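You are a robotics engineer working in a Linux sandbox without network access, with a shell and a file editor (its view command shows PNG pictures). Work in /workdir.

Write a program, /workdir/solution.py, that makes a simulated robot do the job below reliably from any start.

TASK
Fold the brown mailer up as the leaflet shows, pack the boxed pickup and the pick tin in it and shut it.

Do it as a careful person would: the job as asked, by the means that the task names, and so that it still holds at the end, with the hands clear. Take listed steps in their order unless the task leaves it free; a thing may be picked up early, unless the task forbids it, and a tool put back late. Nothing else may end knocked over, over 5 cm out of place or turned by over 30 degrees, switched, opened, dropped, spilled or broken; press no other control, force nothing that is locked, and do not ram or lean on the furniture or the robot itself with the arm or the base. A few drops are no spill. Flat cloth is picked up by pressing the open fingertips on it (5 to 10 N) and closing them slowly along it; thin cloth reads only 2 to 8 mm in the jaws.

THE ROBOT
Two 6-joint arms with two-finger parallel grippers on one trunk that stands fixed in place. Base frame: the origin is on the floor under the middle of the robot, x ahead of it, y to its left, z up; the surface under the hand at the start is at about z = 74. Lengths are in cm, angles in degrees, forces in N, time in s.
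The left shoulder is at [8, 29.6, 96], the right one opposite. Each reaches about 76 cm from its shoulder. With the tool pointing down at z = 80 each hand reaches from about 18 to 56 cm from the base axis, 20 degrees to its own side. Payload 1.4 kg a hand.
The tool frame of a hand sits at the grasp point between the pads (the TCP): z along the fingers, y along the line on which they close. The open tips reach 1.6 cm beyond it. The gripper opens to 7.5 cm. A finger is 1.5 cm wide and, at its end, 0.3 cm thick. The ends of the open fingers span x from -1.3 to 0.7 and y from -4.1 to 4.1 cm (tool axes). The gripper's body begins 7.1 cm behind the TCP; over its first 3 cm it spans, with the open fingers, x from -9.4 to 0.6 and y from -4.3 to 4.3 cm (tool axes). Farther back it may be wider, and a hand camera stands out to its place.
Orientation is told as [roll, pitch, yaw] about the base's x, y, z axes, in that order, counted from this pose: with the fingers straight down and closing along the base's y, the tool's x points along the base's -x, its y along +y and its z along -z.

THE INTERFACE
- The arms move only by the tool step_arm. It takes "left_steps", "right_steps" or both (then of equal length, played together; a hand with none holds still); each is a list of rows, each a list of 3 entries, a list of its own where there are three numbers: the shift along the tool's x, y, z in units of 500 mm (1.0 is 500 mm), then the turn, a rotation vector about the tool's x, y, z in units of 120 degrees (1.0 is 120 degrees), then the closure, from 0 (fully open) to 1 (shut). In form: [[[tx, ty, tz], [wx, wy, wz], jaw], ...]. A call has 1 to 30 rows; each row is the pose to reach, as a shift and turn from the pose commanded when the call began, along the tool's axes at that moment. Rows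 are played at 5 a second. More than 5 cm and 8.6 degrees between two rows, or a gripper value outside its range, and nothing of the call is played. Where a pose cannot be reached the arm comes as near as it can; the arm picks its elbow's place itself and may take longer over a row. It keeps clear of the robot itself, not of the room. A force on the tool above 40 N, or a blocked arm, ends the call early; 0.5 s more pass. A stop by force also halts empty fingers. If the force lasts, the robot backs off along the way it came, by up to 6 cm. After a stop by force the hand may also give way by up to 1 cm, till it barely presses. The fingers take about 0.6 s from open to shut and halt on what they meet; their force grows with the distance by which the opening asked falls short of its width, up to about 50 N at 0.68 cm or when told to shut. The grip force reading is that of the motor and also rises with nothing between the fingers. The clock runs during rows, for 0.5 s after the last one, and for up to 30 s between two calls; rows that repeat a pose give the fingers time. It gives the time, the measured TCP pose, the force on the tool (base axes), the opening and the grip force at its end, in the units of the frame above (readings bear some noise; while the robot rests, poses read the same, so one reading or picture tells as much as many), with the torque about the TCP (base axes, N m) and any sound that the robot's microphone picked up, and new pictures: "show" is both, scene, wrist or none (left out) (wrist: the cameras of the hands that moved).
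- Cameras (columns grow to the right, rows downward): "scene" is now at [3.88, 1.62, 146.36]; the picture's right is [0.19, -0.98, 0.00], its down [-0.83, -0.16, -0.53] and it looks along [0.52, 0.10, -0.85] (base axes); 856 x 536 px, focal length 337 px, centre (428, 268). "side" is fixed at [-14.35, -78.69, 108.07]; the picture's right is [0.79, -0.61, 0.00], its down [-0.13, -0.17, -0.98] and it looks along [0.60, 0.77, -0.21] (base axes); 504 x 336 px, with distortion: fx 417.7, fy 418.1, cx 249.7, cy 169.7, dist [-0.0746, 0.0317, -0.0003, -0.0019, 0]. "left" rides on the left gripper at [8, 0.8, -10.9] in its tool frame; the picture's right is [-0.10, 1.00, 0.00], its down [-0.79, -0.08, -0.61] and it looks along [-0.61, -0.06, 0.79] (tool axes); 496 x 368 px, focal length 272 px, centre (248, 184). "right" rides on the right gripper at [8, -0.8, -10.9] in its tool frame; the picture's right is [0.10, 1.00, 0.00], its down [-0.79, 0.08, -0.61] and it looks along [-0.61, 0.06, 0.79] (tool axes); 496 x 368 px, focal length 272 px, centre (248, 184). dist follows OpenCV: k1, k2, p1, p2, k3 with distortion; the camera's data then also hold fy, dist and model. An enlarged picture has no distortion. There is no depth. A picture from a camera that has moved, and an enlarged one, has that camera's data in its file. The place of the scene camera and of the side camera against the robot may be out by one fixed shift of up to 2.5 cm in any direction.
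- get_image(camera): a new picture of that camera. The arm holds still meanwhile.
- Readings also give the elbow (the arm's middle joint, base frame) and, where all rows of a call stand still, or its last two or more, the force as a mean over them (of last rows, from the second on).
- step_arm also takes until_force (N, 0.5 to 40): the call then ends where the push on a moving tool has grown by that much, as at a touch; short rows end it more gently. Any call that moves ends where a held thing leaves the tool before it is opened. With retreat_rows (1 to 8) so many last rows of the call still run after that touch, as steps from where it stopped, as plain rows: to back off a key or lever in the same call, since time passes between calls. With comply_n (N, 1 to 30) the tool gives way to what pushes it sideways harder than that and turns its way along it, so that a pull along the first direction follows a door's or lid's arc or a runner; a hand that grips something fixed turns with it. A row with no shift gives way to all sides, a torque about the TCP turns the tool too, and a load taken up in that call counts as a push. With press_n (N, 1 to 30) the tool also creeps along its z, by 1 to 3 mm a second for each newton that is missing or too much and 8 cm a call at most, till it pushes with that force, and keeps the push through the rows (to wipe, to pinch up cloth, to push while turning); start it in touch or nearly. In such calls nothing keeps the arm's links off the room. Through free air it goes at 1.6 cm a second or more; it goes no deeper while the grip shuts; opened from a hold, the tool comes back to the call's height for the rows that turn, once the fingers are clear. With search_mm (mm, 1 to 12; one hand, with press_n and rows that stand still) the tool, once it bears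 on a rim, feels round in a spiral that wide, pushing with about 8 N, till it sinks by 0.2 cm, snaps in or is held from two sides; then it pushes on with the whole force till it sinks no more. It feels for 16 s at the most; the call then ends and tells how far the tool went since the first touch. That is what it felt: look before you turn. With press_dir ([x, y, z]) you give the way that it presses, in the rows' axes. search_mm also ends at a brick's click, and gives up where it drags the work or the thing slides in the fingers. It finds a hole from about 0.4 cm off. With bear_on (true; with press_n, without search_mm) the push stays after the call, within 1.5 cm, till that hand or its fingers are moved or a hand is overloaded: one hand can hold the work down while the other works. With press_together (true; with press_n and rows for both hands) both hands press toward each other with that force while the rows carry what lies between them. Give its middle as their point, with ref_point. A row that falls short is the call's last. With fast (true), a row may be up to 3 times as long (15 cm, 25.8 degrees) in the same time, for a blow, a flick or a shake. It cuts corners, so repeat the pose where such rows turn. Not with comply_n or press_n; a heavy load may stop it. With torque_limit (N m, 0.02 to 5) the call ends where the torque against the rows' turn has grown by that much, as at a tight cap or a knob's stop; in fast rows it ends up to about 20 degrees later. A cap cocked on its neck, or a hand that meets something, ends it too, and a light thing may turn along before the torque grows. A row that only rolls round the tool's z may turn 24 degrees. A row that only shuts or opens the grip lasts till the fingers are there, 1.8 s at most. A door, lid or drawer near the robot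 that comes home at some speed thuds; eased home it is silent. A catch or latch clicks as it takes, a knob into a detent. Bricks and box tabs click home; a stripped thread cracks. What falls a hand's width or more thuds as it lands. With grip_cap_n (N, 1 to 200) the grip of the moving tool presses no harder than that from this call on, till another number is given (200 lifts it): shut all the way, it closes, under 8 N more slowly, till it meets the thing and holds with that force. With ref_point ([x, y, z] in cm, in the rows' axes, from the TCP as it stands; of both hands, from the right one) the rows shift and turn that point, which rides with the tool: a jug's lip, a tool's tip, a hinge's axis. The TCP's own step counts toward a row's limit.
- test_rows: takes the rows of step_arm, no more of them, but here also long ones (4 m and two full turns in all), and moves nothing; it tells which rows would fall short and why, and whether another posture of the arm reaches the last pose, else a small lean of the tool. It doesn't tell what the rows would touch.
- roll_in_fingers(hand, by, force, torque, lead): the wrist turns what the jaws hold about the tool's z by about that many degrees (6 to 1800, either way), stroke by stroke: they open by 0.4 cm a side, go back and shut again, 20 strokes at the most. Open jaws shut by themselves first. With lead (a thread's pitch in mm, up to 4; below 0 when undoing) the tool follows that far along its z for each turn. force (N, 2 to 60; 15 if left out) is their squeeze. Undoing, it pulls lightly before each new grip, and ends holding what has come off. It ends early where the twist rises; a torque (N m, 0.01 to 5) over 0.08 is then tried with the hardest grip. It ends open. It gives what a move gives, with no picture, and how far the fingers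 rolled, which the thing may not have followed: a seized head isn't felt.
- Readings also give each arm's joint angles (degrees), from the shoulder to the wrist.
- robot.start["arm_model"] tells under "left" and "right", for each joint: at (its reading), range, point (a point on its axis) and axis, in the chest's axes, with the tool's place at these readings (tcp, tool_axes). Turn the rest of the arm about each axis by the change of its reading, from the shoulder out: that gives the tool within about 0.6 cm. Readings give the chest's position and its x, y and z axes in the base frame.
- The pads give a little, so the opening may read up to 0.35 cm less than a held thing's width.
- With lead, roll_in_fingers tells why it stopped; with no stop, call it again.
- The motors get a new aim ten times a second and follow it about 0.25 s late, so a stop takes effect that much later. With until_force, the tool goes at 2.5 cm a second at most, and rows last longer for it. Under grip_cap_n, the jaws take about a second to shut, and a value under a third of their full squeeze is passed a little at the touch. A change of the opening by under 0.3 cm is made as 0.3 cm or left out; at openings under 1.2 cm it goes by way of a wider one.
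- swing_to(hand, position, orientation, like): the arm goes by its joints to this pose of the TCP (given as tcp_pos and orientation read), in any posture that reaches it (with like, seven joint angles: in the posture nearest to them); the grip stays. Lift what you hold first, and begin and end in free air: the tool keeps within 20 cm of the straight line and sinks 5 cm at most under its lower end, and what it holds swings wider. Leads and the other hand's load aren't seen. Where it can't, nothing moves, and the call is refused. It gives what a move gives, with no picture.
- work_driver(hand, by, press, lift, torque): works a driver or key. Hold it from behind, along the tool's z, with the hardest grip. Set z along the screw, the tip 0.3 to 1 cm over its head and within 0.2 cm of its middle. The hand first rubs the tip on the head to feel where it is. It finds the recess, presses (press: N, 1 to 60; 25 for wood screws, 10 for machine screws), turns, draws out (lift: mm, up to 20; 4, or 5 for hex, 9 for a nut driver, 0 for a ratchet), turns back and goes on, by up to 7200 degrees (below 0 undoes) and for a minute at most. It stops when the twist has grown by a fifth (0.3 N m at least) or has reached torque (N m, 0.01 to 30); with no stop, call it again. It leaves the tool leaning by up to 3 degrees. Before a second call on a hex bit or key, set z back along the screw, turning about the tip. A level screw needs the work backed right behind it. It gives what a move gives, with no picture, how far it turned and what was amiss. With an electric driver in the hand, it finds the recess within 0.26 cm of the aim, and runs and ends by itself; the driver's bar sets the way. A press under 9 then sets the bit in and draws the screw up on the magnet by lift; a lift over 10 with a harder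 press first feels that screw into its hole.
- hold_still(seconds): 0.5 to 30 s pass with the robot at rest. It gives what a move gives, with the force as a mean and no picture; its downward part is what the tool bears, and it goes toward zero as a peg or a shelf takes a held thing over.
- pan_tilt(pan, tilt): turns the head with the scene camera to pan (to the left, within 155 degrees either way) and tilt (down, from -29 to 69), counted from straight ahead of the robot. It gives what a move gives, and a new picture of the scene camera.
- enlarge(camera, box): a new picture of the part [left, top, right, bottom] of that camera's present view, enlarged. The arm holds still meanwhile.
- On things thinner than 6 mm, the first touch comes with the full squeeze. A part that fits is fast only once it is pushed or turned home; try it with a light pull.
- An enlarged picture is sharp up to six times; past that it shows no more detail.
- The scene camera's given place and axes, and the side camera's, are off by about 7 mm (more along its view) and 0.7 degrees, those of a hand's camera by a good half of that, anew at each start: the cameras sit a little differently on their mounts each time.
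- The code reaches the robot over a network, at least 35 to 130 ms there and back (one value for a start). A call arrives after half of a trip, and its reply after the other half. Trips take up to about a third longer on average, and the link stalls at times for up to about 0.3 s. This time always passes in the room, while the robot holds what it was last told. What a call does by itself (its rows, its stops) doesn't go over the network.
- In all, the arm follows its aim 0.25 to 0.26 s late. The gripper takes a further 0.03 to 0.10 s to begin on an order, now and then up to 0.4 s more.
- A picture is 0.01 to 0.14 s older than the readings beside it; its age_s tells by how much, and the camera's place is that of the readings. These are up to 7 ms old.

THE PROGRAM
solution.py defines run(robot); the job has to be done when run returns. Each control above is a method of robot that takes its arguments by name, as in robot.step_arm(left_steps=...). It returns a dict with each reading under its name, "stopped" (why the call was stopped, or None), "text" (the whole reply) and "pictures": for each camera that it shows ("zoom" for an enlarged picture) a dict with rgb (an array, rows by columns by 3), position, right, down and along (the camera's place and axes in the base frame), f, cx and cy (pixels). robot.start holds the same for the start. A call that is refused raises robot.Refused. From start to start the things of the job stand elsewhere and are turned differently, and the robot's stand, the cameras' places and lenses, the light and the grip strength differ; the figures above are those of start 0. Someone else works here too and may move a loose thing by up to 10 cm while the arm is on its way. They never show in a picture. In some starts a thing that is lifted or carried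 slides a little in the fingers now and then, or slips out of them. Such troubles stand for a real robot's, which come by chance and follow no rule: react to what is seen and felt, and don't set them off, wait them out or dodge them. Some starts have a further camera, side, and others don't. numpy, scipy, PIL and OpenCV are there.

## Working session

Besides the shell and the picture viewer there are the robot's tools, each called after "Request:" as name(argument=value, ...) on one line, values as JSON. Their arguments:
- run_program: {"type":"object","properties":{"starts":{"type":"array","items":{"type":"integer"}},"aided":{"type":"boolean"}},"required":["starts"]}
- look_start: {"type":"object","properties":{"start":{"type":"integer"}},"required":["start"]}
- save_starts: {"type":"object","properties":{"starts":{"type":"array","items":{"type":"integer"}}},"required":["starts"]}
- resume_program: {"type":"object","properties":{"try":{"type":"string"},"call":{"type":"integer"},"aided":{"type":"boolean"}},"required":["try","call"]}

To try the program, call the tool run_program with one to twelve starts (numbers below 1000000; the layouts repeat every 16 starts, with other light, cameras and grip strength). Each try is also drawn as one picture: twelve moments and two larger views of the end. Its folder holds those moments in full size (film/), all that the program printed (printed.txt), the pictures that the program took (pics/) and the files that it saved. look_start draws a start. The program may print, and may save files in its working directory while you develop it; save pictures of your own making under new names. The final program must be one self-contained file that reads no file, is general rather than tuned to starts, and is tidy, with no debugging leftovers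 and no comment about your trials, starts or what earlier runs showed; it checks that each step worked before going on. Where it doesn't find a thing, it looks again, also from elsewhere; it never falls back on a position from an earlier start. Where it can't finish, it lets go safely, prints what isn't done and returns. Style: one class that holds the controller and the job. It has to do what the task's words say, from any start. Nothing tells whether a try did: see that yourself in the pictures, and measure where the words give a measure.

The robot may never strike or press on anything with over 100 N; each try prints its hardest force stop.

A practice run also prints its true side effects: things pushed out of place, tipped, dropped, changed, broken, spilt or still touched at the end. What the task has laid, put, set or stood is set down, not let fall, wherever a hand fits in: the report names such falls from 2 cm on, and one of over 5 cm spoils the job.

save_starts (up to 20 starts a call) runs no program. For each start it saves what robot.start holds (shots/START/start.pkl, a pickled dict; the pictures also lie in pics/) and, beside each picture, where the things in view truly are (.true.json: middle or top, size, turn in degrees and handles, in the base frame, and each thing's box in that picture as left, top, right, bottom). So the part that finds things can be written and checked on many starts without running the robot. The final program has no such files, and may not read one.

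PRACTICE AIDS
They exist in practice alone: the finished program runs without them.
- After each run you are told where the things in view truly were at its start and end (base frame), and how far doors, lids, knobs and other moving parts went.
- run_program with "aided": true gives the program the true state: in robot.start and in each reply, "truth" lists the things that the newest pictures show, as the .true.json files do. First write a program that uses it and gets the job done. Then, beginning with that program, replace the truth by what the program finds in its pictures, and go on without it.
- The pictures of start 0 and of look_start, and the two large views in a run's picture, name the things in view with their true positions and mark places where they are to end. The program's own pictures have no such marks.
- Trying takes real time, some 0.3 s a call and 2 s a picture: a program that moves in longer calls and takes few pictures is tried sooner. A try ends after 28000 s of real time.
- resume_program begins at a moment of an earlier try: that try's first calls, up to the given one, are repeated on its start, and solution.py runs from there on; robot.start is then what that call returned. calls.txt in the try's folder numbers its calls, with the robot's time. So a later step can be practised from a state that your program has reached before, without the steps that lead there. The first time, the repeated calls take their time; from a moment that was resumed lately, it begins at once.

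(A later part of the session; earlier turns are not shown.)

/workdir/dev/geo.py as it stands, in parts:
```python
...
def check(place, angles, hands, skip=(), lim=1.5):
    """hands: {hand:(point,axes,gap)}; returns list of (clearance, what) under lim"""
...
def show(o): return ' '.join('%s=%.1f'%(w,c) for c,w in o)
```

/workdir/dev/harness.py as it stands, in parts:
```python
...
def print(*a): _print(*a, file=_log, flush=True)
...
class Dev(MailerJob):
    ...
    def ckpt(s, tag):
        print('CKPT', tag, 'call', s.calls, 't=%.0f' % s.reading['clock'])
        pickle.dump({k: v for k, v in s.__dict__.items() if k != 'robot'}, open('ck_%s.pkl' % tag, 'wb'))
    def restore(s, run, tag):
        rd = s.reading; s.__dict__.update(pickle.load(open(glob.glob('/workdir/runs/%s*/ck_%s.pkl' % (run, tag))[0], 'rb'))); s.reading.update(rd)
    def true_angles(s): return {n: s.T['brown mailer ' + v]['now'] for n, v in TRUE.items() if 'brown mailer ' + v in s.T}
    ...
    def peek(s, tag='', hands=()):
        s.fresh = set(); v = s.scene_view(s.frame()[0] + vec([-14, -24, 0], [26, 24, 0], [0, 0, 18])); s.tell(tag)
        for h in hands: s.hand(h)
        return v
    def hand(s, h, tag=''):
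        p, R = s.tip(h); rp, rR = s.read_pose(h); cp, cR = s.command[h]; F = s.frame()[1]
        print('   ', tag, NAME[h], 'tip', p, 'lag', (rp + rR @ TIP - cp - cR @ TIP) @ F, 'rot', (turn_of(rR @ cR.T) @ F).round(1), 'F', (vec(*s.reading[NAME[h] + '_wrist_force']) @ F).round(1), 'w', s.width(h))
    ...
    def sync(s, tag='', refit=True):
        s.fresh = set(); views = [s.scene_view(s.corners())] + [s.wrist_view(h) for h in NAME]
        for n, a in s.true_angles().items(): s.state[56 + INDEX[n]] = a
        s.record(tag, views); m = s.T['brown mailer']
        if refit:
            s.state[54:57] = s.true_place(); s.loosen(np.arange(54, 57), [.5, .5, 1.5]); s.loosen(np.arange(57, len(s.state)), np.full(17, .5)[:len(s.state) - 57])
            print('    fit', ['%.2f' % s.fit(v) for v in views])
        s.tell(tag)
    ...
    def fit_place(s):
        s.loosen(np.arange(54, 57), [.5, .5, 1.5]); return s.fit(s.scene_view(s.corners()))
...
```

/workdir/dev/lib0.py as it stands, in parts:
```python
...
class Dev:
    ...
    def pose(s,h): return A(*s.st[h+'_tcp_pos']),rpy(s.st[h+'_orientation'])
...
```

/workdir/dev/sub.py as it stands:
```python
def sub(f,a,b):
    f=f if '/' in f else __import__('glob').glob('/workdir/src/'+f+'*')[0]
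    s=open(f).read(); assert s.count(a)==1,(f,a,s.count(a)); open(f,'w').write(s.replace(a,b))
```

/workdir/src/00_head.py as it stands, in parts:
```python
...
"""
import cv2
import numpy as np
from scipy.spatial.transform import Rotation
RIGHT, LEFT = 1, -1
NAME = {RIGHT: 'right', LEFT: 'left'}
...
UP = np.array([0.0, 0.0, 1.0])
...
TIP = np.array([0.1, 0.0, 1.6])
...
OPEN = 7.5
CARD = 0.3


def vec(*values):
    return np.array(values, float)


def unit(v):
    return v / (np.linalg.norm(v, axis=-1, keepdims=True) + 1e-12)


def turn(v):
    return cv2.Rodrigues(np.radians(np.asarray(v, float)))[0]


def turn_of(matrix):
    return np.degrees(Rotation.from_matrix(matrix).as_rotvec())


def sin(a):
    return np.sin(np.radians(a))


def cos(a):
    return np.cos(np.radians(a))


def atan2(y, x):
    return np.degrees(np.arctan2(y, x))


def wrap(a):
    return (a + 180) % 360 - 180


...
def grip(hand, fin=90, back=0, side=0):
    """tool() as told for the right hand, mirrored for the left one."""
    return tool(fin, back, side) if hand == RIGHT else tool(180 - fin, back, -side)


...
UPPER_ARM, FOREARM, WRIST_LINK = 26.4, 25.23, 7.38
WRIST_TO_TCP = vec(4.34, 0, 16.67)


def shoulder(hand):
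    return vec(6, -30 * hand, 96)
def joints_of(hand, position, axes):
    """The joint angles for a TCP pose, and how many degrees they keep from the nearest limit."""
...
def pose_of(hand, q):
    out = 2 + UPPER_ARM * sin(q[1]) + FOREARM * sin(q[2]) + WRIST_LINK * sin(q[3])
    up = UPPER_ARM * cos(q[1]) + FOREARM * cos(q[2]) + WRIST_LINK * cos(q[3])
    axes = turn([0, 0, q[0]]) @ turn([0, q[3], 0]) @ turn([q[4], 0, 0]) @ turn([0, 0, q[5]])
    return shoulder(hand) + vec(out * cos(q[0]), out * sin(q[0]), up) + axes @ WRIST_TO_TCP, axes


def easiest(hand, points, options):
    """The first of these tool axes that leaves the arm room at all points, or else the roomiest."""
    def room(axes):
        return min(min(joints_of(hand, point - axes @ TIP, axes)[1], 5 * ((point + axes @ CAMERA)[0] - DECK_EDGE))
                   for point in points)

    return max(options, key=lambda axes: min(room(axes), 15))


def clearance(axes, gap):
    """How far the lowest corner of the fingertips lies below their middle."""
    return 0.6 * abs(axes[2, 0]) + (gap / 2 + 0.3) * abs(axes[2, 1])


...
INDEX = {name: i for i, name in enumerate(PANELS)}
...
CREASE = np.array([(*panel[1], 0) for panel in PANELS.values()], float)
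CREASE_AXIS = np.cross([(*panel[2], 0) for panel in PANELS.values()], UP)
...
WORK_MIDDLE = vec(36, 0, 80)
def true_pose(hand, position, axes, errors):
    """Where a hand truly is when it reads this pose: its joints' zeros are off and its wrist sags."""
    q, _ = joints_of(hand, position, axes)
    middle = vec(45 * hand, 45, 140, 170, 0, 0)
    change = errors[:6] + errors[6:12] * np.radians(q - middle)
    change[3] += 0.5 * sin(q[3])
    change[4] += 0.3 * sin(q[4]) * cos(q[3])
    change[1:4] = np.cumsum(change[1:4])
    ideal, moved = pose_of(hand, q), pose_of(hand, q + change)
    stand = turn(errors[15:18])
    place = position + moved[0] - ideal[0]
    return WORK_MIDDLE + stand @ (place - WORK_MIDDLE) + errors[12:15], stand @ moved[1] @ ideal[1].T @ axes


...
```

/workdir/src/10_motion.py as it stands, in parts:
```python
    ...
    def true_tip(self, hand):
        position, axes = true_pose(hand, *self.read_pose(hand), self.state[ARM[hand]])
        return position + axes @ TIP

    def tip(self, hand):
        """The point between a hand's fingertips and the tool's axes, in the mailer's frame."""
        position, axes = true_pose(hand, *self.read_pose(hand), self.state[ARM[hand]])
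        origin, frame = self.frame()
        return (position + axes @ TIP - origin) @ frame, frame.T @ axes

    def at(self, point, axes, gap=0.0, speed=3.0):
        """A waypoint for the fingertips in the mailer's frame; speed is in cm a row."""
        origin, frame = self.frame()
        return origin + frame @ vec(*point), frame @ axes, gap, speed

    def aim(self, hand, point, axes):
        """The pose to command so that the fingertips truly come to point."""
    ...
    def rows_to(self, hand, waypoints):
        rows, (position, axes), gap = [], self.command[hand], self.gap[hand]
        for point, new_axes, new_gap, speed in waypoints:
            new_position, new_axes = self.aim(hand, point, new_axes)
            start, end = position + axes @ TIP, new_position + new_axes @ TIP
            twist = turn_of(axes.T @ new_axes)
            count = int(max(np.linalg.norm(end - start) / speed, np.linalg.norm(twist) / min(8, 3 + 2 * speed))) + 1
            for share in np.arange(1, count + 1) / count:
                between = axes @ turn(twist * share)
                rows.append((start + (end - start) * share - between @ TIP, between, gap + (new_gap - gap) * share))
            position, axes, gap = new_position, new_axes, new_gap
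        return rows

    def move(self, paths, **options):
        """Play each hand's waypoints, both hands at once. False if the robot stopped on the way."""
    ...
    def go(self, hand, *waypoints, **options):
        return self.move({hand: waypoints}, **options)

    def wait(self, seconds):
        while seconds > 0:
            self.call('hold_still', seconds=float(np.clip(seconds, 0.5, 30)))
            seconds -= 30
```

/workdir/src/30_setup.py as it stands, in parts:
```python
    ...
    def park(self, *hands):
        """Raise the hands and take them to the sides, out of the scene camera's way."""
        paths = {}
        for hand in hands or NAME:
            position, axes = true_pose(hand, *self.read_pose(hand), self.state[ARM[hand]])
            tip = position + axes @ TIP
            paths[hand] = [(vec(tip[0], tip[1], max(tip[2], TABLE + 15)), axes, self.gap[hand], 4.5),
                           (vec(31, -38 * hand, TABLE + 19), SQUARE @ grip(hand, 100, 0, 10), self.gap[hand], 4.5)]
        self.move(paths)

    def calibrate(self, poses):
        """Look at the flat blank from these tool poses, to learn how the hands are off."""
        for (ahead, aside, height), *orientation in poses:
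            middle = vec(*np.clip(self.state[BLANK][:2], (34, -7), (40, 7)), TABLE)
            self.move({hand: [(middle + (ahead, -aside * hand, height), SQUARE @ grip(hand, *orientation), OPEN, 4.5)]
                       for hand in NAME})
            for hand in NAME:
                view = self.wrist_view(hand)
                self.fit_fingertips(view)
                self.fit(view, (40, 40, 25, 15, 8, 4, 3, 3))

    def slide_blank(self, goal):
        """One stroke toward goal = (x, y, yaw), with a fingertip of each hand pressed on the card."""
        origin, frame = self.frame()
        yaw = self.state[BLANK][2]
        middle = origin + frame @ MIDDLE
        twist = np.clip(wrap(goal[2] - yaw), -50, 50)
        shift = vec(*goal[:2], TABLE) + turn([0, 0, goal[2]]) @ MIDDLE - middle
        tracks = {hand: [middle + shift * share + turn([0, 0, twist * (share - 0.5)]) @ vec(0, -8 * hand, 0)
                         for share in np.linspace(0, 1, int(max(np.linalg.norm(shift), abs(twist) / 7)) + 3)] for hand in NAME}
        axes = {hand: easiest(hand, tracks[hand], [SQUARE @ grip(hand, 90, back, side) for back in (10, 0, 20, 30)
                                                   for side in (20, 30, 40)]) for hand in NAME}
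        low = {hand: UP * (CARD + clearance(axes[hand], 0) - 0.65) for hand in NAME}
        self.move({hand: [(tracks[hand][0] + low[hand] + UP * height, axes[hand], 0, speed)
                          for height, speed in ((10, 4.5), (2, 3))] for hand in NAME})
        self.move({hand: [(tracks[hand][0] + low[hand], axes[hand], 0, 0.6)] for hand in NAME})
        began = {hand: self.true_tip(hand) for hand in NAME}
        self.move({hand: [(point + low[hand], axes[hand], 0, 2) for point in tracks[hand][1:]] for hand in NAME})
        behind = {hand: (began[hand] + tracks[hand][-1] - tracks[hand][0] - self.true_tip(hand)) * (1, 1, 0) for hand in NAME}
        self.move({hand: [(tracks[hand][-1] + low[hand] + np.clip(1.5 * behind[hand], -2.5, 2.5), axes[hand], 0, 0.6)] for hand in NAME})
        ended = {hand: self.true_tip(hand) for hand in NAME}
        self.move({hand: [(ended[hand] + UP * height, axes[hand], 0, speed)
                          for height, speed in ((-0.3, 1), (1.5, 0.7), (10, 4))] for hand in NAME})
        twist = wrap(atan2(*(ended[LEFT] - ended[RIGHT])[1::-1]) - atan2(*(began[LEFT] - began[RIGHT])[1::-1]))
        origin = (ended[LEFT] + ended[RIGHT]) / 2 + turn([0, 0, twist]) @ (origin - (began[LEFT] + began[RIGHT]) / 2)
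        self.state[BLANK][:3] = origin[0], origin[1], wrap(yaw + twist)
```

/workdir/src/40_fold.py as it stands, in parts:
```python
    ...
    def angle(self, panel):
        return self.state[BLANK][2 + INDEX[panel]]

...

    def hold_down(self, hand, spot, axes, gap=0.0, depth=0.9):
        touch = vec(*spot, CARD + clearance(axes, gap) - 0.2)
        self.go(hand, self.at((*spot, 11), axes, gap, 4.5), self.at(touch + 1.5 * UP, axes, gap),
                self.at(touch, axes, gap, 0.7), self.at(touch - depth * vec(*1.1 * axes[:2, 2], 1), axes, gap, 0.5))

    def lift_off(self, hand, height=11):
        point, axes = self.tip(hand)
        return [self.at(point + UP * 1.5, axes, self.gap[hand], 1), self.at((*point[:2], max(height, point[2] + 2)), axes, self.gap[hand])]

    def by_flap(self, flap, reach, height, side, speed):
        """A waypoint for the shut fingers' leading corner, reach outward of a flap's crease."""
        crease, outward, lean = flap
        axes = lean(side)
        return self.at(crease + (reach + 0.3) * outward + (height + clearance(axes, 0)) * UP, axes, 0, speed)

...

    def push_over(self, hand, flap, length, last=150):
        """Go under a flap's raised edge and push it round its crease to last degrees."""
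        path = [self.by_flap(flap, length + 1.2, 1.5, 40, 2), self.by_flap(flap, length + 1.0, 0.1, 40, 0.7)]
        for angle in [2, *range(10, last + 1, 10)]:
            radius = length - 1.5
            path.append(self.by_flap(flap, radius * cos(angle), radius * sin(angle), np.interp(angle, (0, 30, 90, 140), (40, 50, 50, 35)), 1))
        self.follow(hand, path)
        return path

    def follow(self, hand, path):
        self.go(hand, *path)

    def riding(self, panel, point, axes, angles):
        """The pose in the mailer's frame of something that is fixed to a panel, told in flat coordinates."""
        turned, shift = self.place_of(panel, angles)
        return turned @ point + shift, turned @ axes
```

```bash
cd /workdir; dev/l; cat > dev/k1.py <<'EOF'
exec(open('/workdir/dev/geo.py').read())
import pickle,glob
np.set_printoptions(precision=2)
D=pickle.load(open(sorted(glob.glob('/workdir/runs/*/D.pkl'))[-1],'rb'))
A=[];B=[]
for h,c,r,F,T in D:
    q,_=joints_of(h,*r); qc,_=joints_of(h,*c); rel=lambda q:np.r_[q[0],q[1],q[2]-q[1],q[3]-q[2],q[4],q[5]]
    J=[]
    for i in range(6):
        e=np.zeros(6); e[i]=.01
        if i in(1,2): e[i:4]=.01
        p,R=pose_of(h,q+e); p0,R0=pose_of(h,q); J.append(np.r_[(p-p0)/100/np.radians(.01),turn_of(R@R0.T)/.01])
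    A.append(np.radians(rel(q)-rel(qc))); B.append(np.array(J)@np.r_[F,T])
A=np.array(A);B=np.array(B)
for i in range(6):
    for sl in (slice(0,32),slice(32,64)):
        k=np.polyfit(A[sl,i],B[sl,i],1); print(i+1,'k %.1f off %.2f'%tuple(k),'res %.2f'%np.std(B[sl,i]-np.polyval(k,A[sl,i])),'range %.2f'%np.ptp(B[sl,i]),'free lag deg',np.degrees(A[sl,i][7::8]),end=' | ')
    print()
EOF
python3 dev/k1.py
```

```text
== runs/021_start13
1 k 261.0 off -0.23 res 0.53 range 4.35 free lag deg [-0.02  0.06 -0.06 -0.  ] | 1 k 239.9 off -0.09 res 0.46 range 3.54 free lag deg [ 0.08  0.12  0.13 -0.16] | 
2 k 297.7 off -0.84 res 0.93 range 9.91 free lag deg [0.25 0.05 0.16 0.31] | 2 k 305.4 off -0.25 res 0.95 range 10.00 free lag deg [ 0.21  0.31  0.11 -0.04] | 
3 k 211.3 off -1.20 res 0.87 range 5.29 free lag deg [ 0.1   0.2  -0.01  0.27] | 3 k 231.2 off -0.83 res 0.73 range 5.33 free lag deg [ 0.13 -0.19  0.14  0.04] | 
4 k 15.9 off 0.22 res 0.33 range 2.64 free lag deg [-0.28 -0.5  -0.17 -0.91] | 4 k 14.6 off 0.14 res 0.27 range 2.27 free lag deg [-0.34 -0.2  -0.29 -0.13] | 
5 k 12.9 off -0.08 res 0.19 range 2.20 free lag deg [-0.2   0.3  -0.25 -0.3 ] | 5 k 14.7 off -0.05 res 0.16 range 2.22 free lag deg [ 0.36 -0.26  0.39  0.25] | 
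6 k 7.5 off -0.01 res 0.05 range 0.60 free lag deg [ 0.54 -0.33 -0.27  0.6 ] | 6 k 9.6 off 0.01 res 0.05 range 0.54 free lag deg [-0.39  0.29  0.31  0.  ] | 
```

```bash
cd /workdir
python3 - <<'EOF'
import sys,re; sys.path.insert(0,'dev')
from sub import sub
sub('00','import cv2\n','from collections import namedtuple\n\nimport cv2\n')
sub('00','CARD = 0.3\n','''CARD = 0.3

# A waypoint of the fingertips: speed is in cm a row, force is what they are to push with there.
Way = namedtuple('Way', 'point axes gap speed force', defaults=(0.0, 3.0, (0, 0, 0)))
''')
sub('00','WRIST_TO_TCP = vec(4.34, 0, 16.67)\n','''WRIST_TO_TCP = vec(4.34, 0, 16.67)
STIFFNESS = vec(250, 300, 220, 15, 14, 9)  # N m a radian
JOINT_STEPS = np.eye(6) + np.pad(np.triu(np.ones((3, 3)), 1), (1, 2))  # how each motor changes those angles
''')
sub('00','''def easiest(''','''def turned_by(hand, position, axes, change):
    """A TCP pose after the motors have turned by change."""
    q, _ = joints_of(hand, position, axes)
    before, after = pose_of(hand, q), pose_of(hand, q + change @ JOINT_STEPS)
    return position + after[0] - before[0], after[1] @ before[1].T @ axes


def pushing(hand, position, axes, force):
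    """The command that makes the soft joints push with force when the hand is held at this pose."""
    if not np.any(force):
        return position, axes
    nudged = [turned_by(hand, position, axes, step) for step in np.degrees(1e-4) * np.eye(6)]
    torques = np.array([p - position + (a - axes) @ TIP for p, a in nudged]) / 1e-4 @ force / 100
    return turned_by(hand, position, axes, np.degrees(torques / STIFFNESS))


def easiest(''')
sub('00','''    change[1:4] = np.cumsum(change[1:4])
    ideal, moved = pose_of(hand, q), pose_of(hand, q + change)
    stand = turn(errors[15:18])
    place = position + moved[0] - ideal[0]
    return WORK_MIDDLE + stand @ (place - WORK_MIDDLE) + errors[12:15], stand @ moved[1] @ ideal[1].T @ axes''','''    position, axes = turned_by(hand, position, axes, change)
    stand = turn(errors[15:18])
    return WORK_MIDDLE + stand @ (position - WORK_MIDDLE) + errors[12:15], stand @ axes''')
sub('10','''gap=0.0, speed=3.0):
        """A waypoint for the fingertips in the mailer's frame; speed is in cm a row."""
        origin, frame = self.frame()
        return origin + frame @ vec(*point), frame @ axes, gap, speed''','''gap=0.0, speed=3.0, force=(0, 0, 0)):
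        """A waypoint that is told in the mailer's frame."""
        origin, frame = self.frame()
        return Way(origin + frame @ point, frame @ axes, gap, speed, frame @ force)''')
sub('10','''        for point, new_axes, new_gap, speed in waypoints:
            new_position, new_axes = self.aim(hand, point, new_axes)''','''        for point, new_axes, new_gap, speed, force in waypoints:
            new_position, new_axes = pushing(hand, *self.aim(hand, point, new_axes), force)''')
s=open('src/30_setup.py').read()
s=s.replace("[(vec(tip[0]","[Way(vec(tip[0]").replace("  (vec(31, -38","  Way(vec(31, -38").replace("[(middle + (ahead","[Way(middle + (ahead")
a=s.index("        low = {hand"); b=s.index("        twist = wrap(atan2(")
s=s[:a]+'''        low = {hand: UP * (CARD + clearance(axes[hand], 0) - 0.25) for hand in NAME}
        self.move({hand: [Way(tracks[hand][0] + low[hand] + UP * height, axes[hand], 0, speed, -force * UP)
                          for height, speed, force in ((10, 4.5, 0), (1.5, 3, 0), (0, 0.7, 0), (0, 0.7, 7))] for hand in NAME})
        began = {hand: self.true_tip(hand) for hand in NAME}
        self.move({hand: [Way(after + low[hand], axes[hand], 0, 2, 4 * unit(after - before) - 7 * UP)
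                          for before, after in zip(tracks[hand], tracks[hand][1:])] for hand in NAME})
        ended = {hand: self.true_tip(hand) for hand in NAME}
        self.move({hand: [Way(ended[hand] + UP * height, axes[hand], 0, speed)
                          for height, speed in ((0, 1), (1.5, 0.7), (10, 4))] for hand in NAME})
'''+s[b:]
open('src/30_setup.py','w').write(s)
p='src/40_fold.py'; s=open(p).read()
a=s.index("    def hold_down"); b=s.index("    def lift_off")
s=s[:a]+'''    def hold_down(self, hand, spot, axes, gap=0.0, force=16, height=11):
        touch = vec(*spot, CARD + clearance(axes, gap) - 0.2)
        self.go(hand, self.at((*spot, height), axes, gap, 4.5), self.at(touch + 1.5 * UP, axes, gap),
                self.at(touch, axes, gap, 0.7), self.at(touch, axes, gap, 0.5, -force * UP))

'''+s[b:]
a=s.index("    def by_flap"); b=s.index("    def push_over")
s=s[:a]+'''    def by_flap(self, flap, reach, height, side, speed, inward=0, down=0):
        """A waypoint for the shut fingers' leading corner, reach outward of a flap's crease."""
        crease, outward, lean = flap
        axes = lean(side)
        return self.at(crease + (reach + 0.3) * outward + (height + clearance(axes, 0)) * UP, axes, 0, speed,
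                       -inward * outward - down * UP)

    def pry_up(self, hand, flap, length, force=9, last=40):
        """Push on a flat flap's edge and raise it by friction, so that its crease sets a little."""
        self.go(hand, self.by_flap(flap, length + 0.9, 1.5, -3, 3), self.by_flap(flap, length + 0.9, -0.1, -3, 0.5, 0, 5),
                self.by_flap(flap, length - 0.4, -0.15, -3, 0.5, force, 4))
        path = [self.by_flap(flap, (length - 0.4) * cos(angle), (length - 0.4) * sin(angle), -3, 0.5,
                             force * cos(angle), force * sin(angle) - 3) for angle in range(10, last + 1, 10)]
        self.follow(hand, path + path[-1:] * 3)
        self.go(hand, self.by_flap(flap, length + 1.5, length * sin(last), 10, 1))

'''+s[b:]
open(p,'w').write(s)
EOF
cat > dev/e8.py <<'EOF'
def run(robot):
    d=Dev(robot); d.restore('015','slid')
    for h in (LEFT,RIGHT):
        d.hold_down(-h,(.5*h,18.5),grip(-h,90,25,15)); d.fit_place(); d.peek('hold',(-h,))
        flap=(vec(8.2*h,18.7,0),vec(h,0,0),lambda sd:grip(h,90,15,sd))
        d.go(h,d.by_flap(flap,7,9,0,4.5))
        for f in (9,11,11):
            d.pry_up(h,flap,5.85,f); d.peek('pried'); d.fit_place()
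            if d.true_angles()['wing',h]>7: break
        path=d.push_over(h,flap,5.85,150)
        d.wait(10); d.go(h,*path[-2:-11:-1])
        d.go(h,d.by_flap(flap,6,5,30,2))
        d.move({k:d.lift_off(k) for k in NAME}); d.park(); d.sync('wing')
    d.ckpt('wings')
    if d.angle(('wing',h))<60: return
    h=RIGHT; W=('wing',h)
    d.hold_down(-h,(1*h,-.5),grip(-h,180,20,-25),force=18); d.hand(-h,'hold'); d.sync('held')
    phi=d.angle(W); R=turn(-CREASE_AXIS[INDEX[W]]*90)@grip(h,90,5,0); P=vec(h*(8.2+2.6),17.8,0)
    def on(out,gap,sp,a={}): return d.at(*d.riding(W,P-R[:,2]*out,R,a),gap,sp)
    d.go(h,on(7,3.5,4.5),on(0,3.5,1.5)); d.go(h,on(0,0,1),grip_cap_n=30); d.wait(.5); d.peek('pinched',(h,))
    def st(wall,ab): return {W:np.interp(wall,(30,120),(phi,60)),'back':wall,'lid':ab-wall}
    for wall,ab in ((15,15),(30,30),(45,42),(60,45),(80,45),(100,45),(120,45),(135,45),(148,45)):
        d.go(h,on(0,0,1,st(wall,ab))); d.peek('W%d'%wall,(h,-h) if wall in (30,80,148) else ())
    d.wait(10)
    d.go(h,*[on(0,0,1,{W:60+20*s,'back':145-70*s,'lid':-100+55*s}) for s in np.linspace(0,1,8)[1:]]); d.peek('back',(h,-h))
    a={W:80,'back':75,'lid':-45}
    d.go(h,on(0,4,1,a)); d.go(h,on(7,4,2,a)); d.peek('free')
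    d.move({k:d.lift_off(k) for k in NAME}); d.park(); d.sync('W'); d.ckpt('W')
EOF
dev/mk e8
```

```text
(no output)
```

Request:
resume_program(try="015_start13", call=44, aided=true)

```text
start 13: the program ran to its end; ended at 180 s after 73 calls; force stops 0; side effects: none; picture: runs/022_start13/film.png
truly, at the start (base frame, cm): brown mailer middle [35.2, -3.3, 74.1], turned -79.0 degrees; boxed pickup middle [46.8, 24.4, 75.3], turned -12.0 degrees; brown mailer inside top [35.6, -3.2, 74.3], turned -79.0 degrees; pick tin middle [36.5, -35.6, 74.8], turned 139.0 degrees; brown mailer left outer wall middle [32.9, 9.3, 74.1], turned to -0.0 degrees (shut 90.0, open 0.0); brown mailer left wall top middle [32.2, 13.0, 74.1], turned to 0.0 degrees (shut 90.0, open 0.0); brown mailer left front ear middle [24.3, 6.4, 74.1], turned to -0.0 degrees (shut 90.0, open 0.0); brown mailer left inner wall middle [31.5, 16.6, 74.1], turned to 0.0 degrees (shut 90.0, open 0.0); brown mailer left back ear middle [41.9, 9.6, 74.1], turned to 0.0 degrees (shut 90.0, open 0.0); brown mailer front wall middle [26.3, -5.0, 74.1], turned to 0.0 degrees (shut 90.0, open 0.0); brown mailer back wall middle [44.2, -1.6, 74.1], turned to -0.0 degrees (shut 90.0, open 0.0); brown mailer right wall top middle [38.3, -19.6, 74.1], turned to 0.0 degrees (shut 90.0, open 0.0); brown mailer right inner wall middle [38.9, -23.3, 74.1], turned to 0.0 degrees (shut 90.0, open 0.0); brown mailer right front ear middle [28.5, -16.3, 74.1], turned to -0.0 degrees (shut 90.0, open 0.0); brown mailer right outer wall middle [37.6, -15.9, 74.1], turned to -0.0 degrees (shut 90.0, open 0.0); brown mailer left lid wing middle [51.0, 10.6, 74.1], turned to 0.0 degrees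 (shut 90.0, open 0.0)
truly, at the end (base frame, cm): brown mailer middle [28.9, -0.5, 74.2], turned -90.0 degrees; boxed pickup middle [46.8, 24.4, 75.3], turned -12.0 degrees; brown mailer inside top [29.3, -0.5, 74.3], turned -90.0 degrees; pick tin middle [36.5, -35.6, 74.8], turned 139.0 degrees; brown mailer right inner wall middle [28.7, -20.8, 74.2], turned to -0.0 degrees (shut 90.0, open 0.0); brown mailer left inner wall middle [29.0, 19.8, 74.2], turned to -0.0 degrees (shut 90.0, open 0.0); brown mailer right wall top middle [28.7, -17.1, 74.2], turned to 0.0 degrees (shut 90.0, open 0.0); brown mailer left wall top middle [29.0, 16.1, 74.2], turned to -0.0 degrees (shut 90.0, open 0.0); brown mailer right outer wall middle [28.8, -13.3, 74.2], turned to 0.0 degrees (shut 90.0, open 0.0); brown mailer right back ear middle [37.2, -12.1, 76.0], turned to 0.0 degrees (shut 90.0, open 0.0); brown mailer left outer wall middle [29.0, 12.3, 74.2], turned to 0.0 degrees (shut 90.0, open 0.0); brown mailer left back ear middle [37.4, 10.9, 76.0], turned to 0.0 degrees (shut 90.0, open 0.0); brown mailer right lid wing middle [43.5, -9.3, 83.0], turned to 80.0 degrees (shut 90.0, open 0.0); brown mailer right front ear middle [19.8, -12.0, 74.2], turned to 0.0 degrees (shut 90.0, open 0.0); brown mailer left lid wing middle [43.6, 7.8, 83.0], turned to 85.7 degrees (shut 90.0, open 0.0); brown mailer left front ear middle [20.0, 11.1, 74.2], turned to 0.0 degrees (shut 90.0, open 0.0)
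truly, parts that move: brown mailer left outer wall turns from 90 (shut) to 0 (open) degrees: -0 at the start, -0 to -0 on the way, 0 at the end; brown mailer left wall top turns from 90 (shut) to 0 (open) degrees: 0 at the start, 0 to 0 on the way, -0 at the end; brown mailer left front ear turns from 90 (shut) to 0 (open) degrees: -0 at the start, -0 to -0 on the way, 0 at the end; brown mailer left inner wall turns from 90 (shut) to 0 (open) degrees: 0 at the start, 0 to 0 on the way, -0 at the end; brown mailer left back ear turns from 90 (shut) to 0 (open) degrees: 0 at the start, 0 to 0 on the way, 0 at the end; brown mailer front wall turns from 90 (shut) to 0 (open) degrees: 0 at the start, 0 to 0 on the way, 0 at the end; brown mailer back wall turns from 90 (shut) to 0 (open) degrees: -0 at the start, -0 to 78.4 on the way, 33.1 at the end; brown mailer right wall top turns from 90 (shut) to 0 (open) degrees: 0 at the start, 0 to 0 on the way, 0 at the end
```

```bash
cd /workdir; dev/l; tail -3 runs/$(ls runs | tail -1)/printed.txt
```

```text
== runs/022_start13
hold       t=53 [29.3, -0.8, 74.2] -86.0 0 
     right tip [-0.26 18.08  0.17] lag [-1.97  2.42  2.19] rot [5.  4.7 0. ] F [ 3.1 -4.  22.4] w 0.0
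pried      t=64 [29.3, -0.8, 74.2] -86.0 0 Lw=12
    fit ['0.72', '0.97', '0.97']
wing       t=89 [29.2, -0.8, 74.2] -86.0 0 Lw=86
hold       t=96 [29.2, -0.8, 74.2] -86.0 0 Lw=86
     left tip [ 0.13 18.05  0.06] lag [2.25 2.43 2.18] rot [ 5.1 -5.5  0.4] F [-0.6 -0.7 20.4] w 0.0
pried      t=107 [29.2, -0.8, 74.2] -86.0 0 Rw=12 Lw=86
    fit ['0.67', '0.97', '0.88']
wing       t=133 [29.0, -0.7, 74.2] -85.0 0 Rw=87 Lw=86
CKPT wings call 80 t=133
    hold left tip [ 0.65 -0.74  0.15] lag [2.3  2.41 1.9 ] rot [ 6.7 -4.5  0. ] F [-0.5 -3.6 20.2] w 0.0
    fit ['0.59', '0.97', '0.33']
held       t=139 [29.0, -0.7, 74.1] -85.0 0 Rw?=87 Lw?=86
pinched    t=146 [29.0, -0.7, 74.1] -85.0 0 Rw=88 Lw?=86
     right tip [ 8.28 17.82  2.68] lag [-0.05  0.    0.02] rot [0.  0.1 0.1] F [-0.   0.8  1.3] w 0.22
W15        t=148 [29.0, -0.7, 74.1] -85.0 0 back=13 lid=3 Rw=87 Lw?=86
W30        t=149 [29.0, -0.7, 74.1] -85.0 0 back=29 lid=1 Rw=87 Lw?=86
     right tip [ 8.25 14.83  8.26] lag [-0.07 -0.04 -0.21] rot [-0.4  0.2  0.4] F [-1.3  3.2 -3.4] w 0.22
     left tip [ 0.82 -0.7   0.43] lag [2.29 2.4  1.9 ] rot [ 6.8 -4.5  0.1] F [-0.5 -2.  21.9] w 0.0
W45        t=151 [29.0, -0.7, 74.1] -85.0 0 back=45 lid=-2 Rw=83 Lw?=86
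W60        t=152 [29.0, -0.7, 74.1] -85.0 0 back=57 lid=-9 Rw=78 Lw?=86
W80        t=153 [29.0, -0.9, 74.1] -88.0 0 back=66 lid=-11 Rw=72 Lw?=86
     right tip [ 9.5   8.74 11.9 ] lag [ 0.51 -0.08 -0.5 ] rot [-0.4 -1.8 -0.4] F [-2.7  5.9 -7.8] w 0.26
     left tip [ 0.98 -0.73  0.42] lag [2.45 2.38 1.89] rot [ 6.7 -4.8 -0.1] F [-1.1 -2.4 22.5] w 0.0
W100       t=154 [29.0, -1.1, 74.1] -91.0 0 back=72 lid=-13 Rw=66 Lw?=86
W120       t=156 [28.9, -1.1, 74.1] -92.0 0 back=77 lid=-14 Rw=58 Lw?=86
W135       t=157 [28.9, -1.1, 74.1] -92.0 0 back=78 lid=-12 Rw=58 Lw?=86
W148       t=158 [28.9, -1.1, 74.1] -92.0 0 back=74 lid=-4 Rw=58 Lw?=86
     right tip [10.51  5.37 11.81] lag [0.97 3.6  2.58] rot [11.2 -3.2 -1.7] F [3.3 3.3 6.9] w 0.32
     left tip [ 1.1  -0.78  0.42] lag [2.58 2.32 1.89] rot [ 6.5 -5.1 -0.3] F [-1.1 -2.8 21.4] w 0.0
back       t=172 [29.2, -0.9, 74.1] -90.0 0 back=55 lid=-8 Rw=80 Lw?=86
     right tip [ 9.5  10.15 11.14] lag [ 0.86 -0.57 -0.49] rot [-1.2 -1.7 -0.9] F [ 2.1 -3.8 -5.7] w 0.26
     left tip [ 1.   -0.6   0.45] lag [2.47 2.5  1.91] rot [ 6.9 -4.9  0. ] F [-0.3 -1.2 18.5] w 0.0
free       t=175 [29.2, -0.9, 74.1] -90.0 0 back=33 Rw=80 Lw?=86
    fit ['0.59', '0.80', '0.78']
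W          t=180 [28.9, -0.5, 74.2] -90.0 0 back?=33 Rw=80 Lw=86
CKPT W call 117 t=180
```

```bash
cd /workdir
cat > dev/g1.py <<'EOF'
exec(open('/workdir/dev/geo.py').read())
import itertools
h=RIGHT; I=np.interp
def sweep(t):
    r=I(t,(60,110),(13,6)); return vec(I(t,(0,8,25,70),(12.5,12,9,5)),5.64+r*cos(t)+.5*sin(t),r*sin(t)+.4*abs(cos(t))*(1 if t<1 or t>90 else -1)),grip(h,90,I(t,(0,30,90,140),(5,-10,-10,0)),I(t,(0,12,60,110),(50,65,65,40))),0
skip=[(h,('wing',h)),(h,'lid'),(h,'back')]
for x,last,hold in ((28,110,(vec(3,-1,.4),grip(-h,180,25,-15),0)),(33,110,(vec(3,-1,.4),grip(-h,180,25,-15),0)),(37,140,(vec(0,-5,.5),grip(-h,180,15,-35),0)),(43,140,(vec(0,-5,.5),grip(-h,180,15,-35),0))):
    print(x)
    for t in ((0,10,25,50,80,110) if x<35 else (55,80,110,125,140)):
        print('  ',t,show(check((x,0,-90),{'back':t,('wing',h):I(t,(0,60,90),(40,25,12))},{h:sweep(t),-h:hold},skip,2)))
res=[]
for X,Y,fin,back,side in itertools.product((0,),(-5.2,),(180,200,220),(0,15,30,40),(-25,-32,-40,-48)):
    o=check((37,0,-90),{'back':140,('wing',h):12},{h:sweep(140),-h:(vec(X,Y,.5),grip(-h,fin,back,side),0)},skip,lim=99); o=[k for k in o if k[1][0]!='R']
    res.append((o[0],X,Y,fin,back,side,show(o[1:3])))
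for r in sorted(res,reverse=True)[:5]: print('%.1f'%r[0][0],r[0][1],r[1:])
EOF
python3 dev/g1.py
```

```text
28
   0 
   10 R:table/body=1.6
   25 
   50 
   80 R:Rw/body=1.0 R:lid/body=1.5 R:tuck/body=1.8
   110 R:Rw/camera=0.3 L:lid/body=0.4 L:Rw/body=0.8 L:tuck/arm=0.8 R:Rbe/finger=1.5
33
   0 
   10 R:table/body=1.6
   25 
   50 
   80 R:Rw/body=1.0 R:lid/body=1.5 R:tuck/body=1.8
   110 R:Rw/camera=0.3 L:lid/body=0.4 L:Rw/body=0.8 L:tuck/wrist=0.9 R:Rbe/finger=1.5
37
   55 R:ik[  9  81  92 185 -65  -1]=-0.1 R:tuck/finger=2.0
   80 R:Rw/body=1.0 R:lid/body=1.5 R:tuck/body=1.8
   110 R:Rw/camera=0.3 R:Rbe/finger=1.5
   125 R:Rw/camera=0.4 R:Rbe/finger=1.6
   140 L:tuck/wrist=-1.4 L:lid/body=-0.1 L:Lw/camera=1.3 L:Rw/body=1.4 R:Rbe/finger=1.7 R:Rw/camera=1.7
43
   55 R:ik[  8  87  87 187 -65  -3]=-12.1 R:tuck/finger=2.0
   80 R:ik[ 12  84  84 181 -56   6]=-2.8 R:Rw/body=1.0 R:lid/body=1.5 R:tuck/body=1.8
   110 R:Rw/camera=0.3 R:Rbe/finger=1.5
   125 R:Rw/camera=0.4 R:Rbe/finger=1.6
   140 L:tuck/wrist=-1.4 L:lid/body=-0.1 L:Lw/camera=1.3 L:Rw/body=1.4 R:Rbe/finger=1.7 R:Rw/camera=1.7
0.2 L:tuck/wrist (0, -5.2, 180, 0, -40, 'L:Rw/body=0.5 L:lid/body=0.6')
0.1 L:Lw/body (0, -5.2, 200, 40, -48, 'L:lid/body=0.2 L:deck/arm=0.3')
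-0.0 L:tuck/body (0, -5.2, 200, 0, -40, 'L:Lw/camera=0.1 L:lid/body=0.2')
-0.1 L:tuck/body (0, -5.2, 180, 15, -40, 'L:lid/body=0.5 L:deck/arm=1.0')
-0.1 L:tuck/body (0, -5.2, 180, 30, -40, 'L:lid/body=0.5 L:deck/arm=0.6')
```

```bash
cd /workdir; ls; ls src dev; wc -l src/* dev/*.py
```

```text
__pycache__
dev
pics
runs
shots
solution.py
src
start0
dev:
calfit.py
calfit2.py
e1.py
e2.py
e3.py
e4.py
e5.py
e6.py
e7.py
e8.py
e9.py
flatfit.py
g1.py
geo.py
harness.py
k1.py
l
lib0.py
mk
mont.py
sub.py
t1.py
tips.py
tops.py
util.py

src:
00_head.py
10_motion.py
20_fit.py
30_setup.py
40_fold.py
  271 src/00_head.py
   86 src/10_motion.py
  170 src/20_fit.py
   47 src/30_setup.py
   55 src/40_fold.py
   40 dev/calfit.py
   31 dev/calfit2.py
   17 dev/e1.py
   22 dev/e2.py
   26 dev/e3.py
   19 dev/e4.py
   15 dev/e5.py
   14 dev/e6.py
   20 dev/e7.py
   28 dev/e8.py
   11 dev/e9.py
   77 dev/flatfit.py
   15 dev/g1.py
   58 dev/geo.py
   70 dev/harness.py
   18 dev/k1.py
   84 dev/lib0.py
   13 dev/mont.py
    3 dev/sub.py
   20 dev/t1.py
   21 dev/tips.py
   14 dev/tops.py
   18 dev/util.py
 1283 total
```

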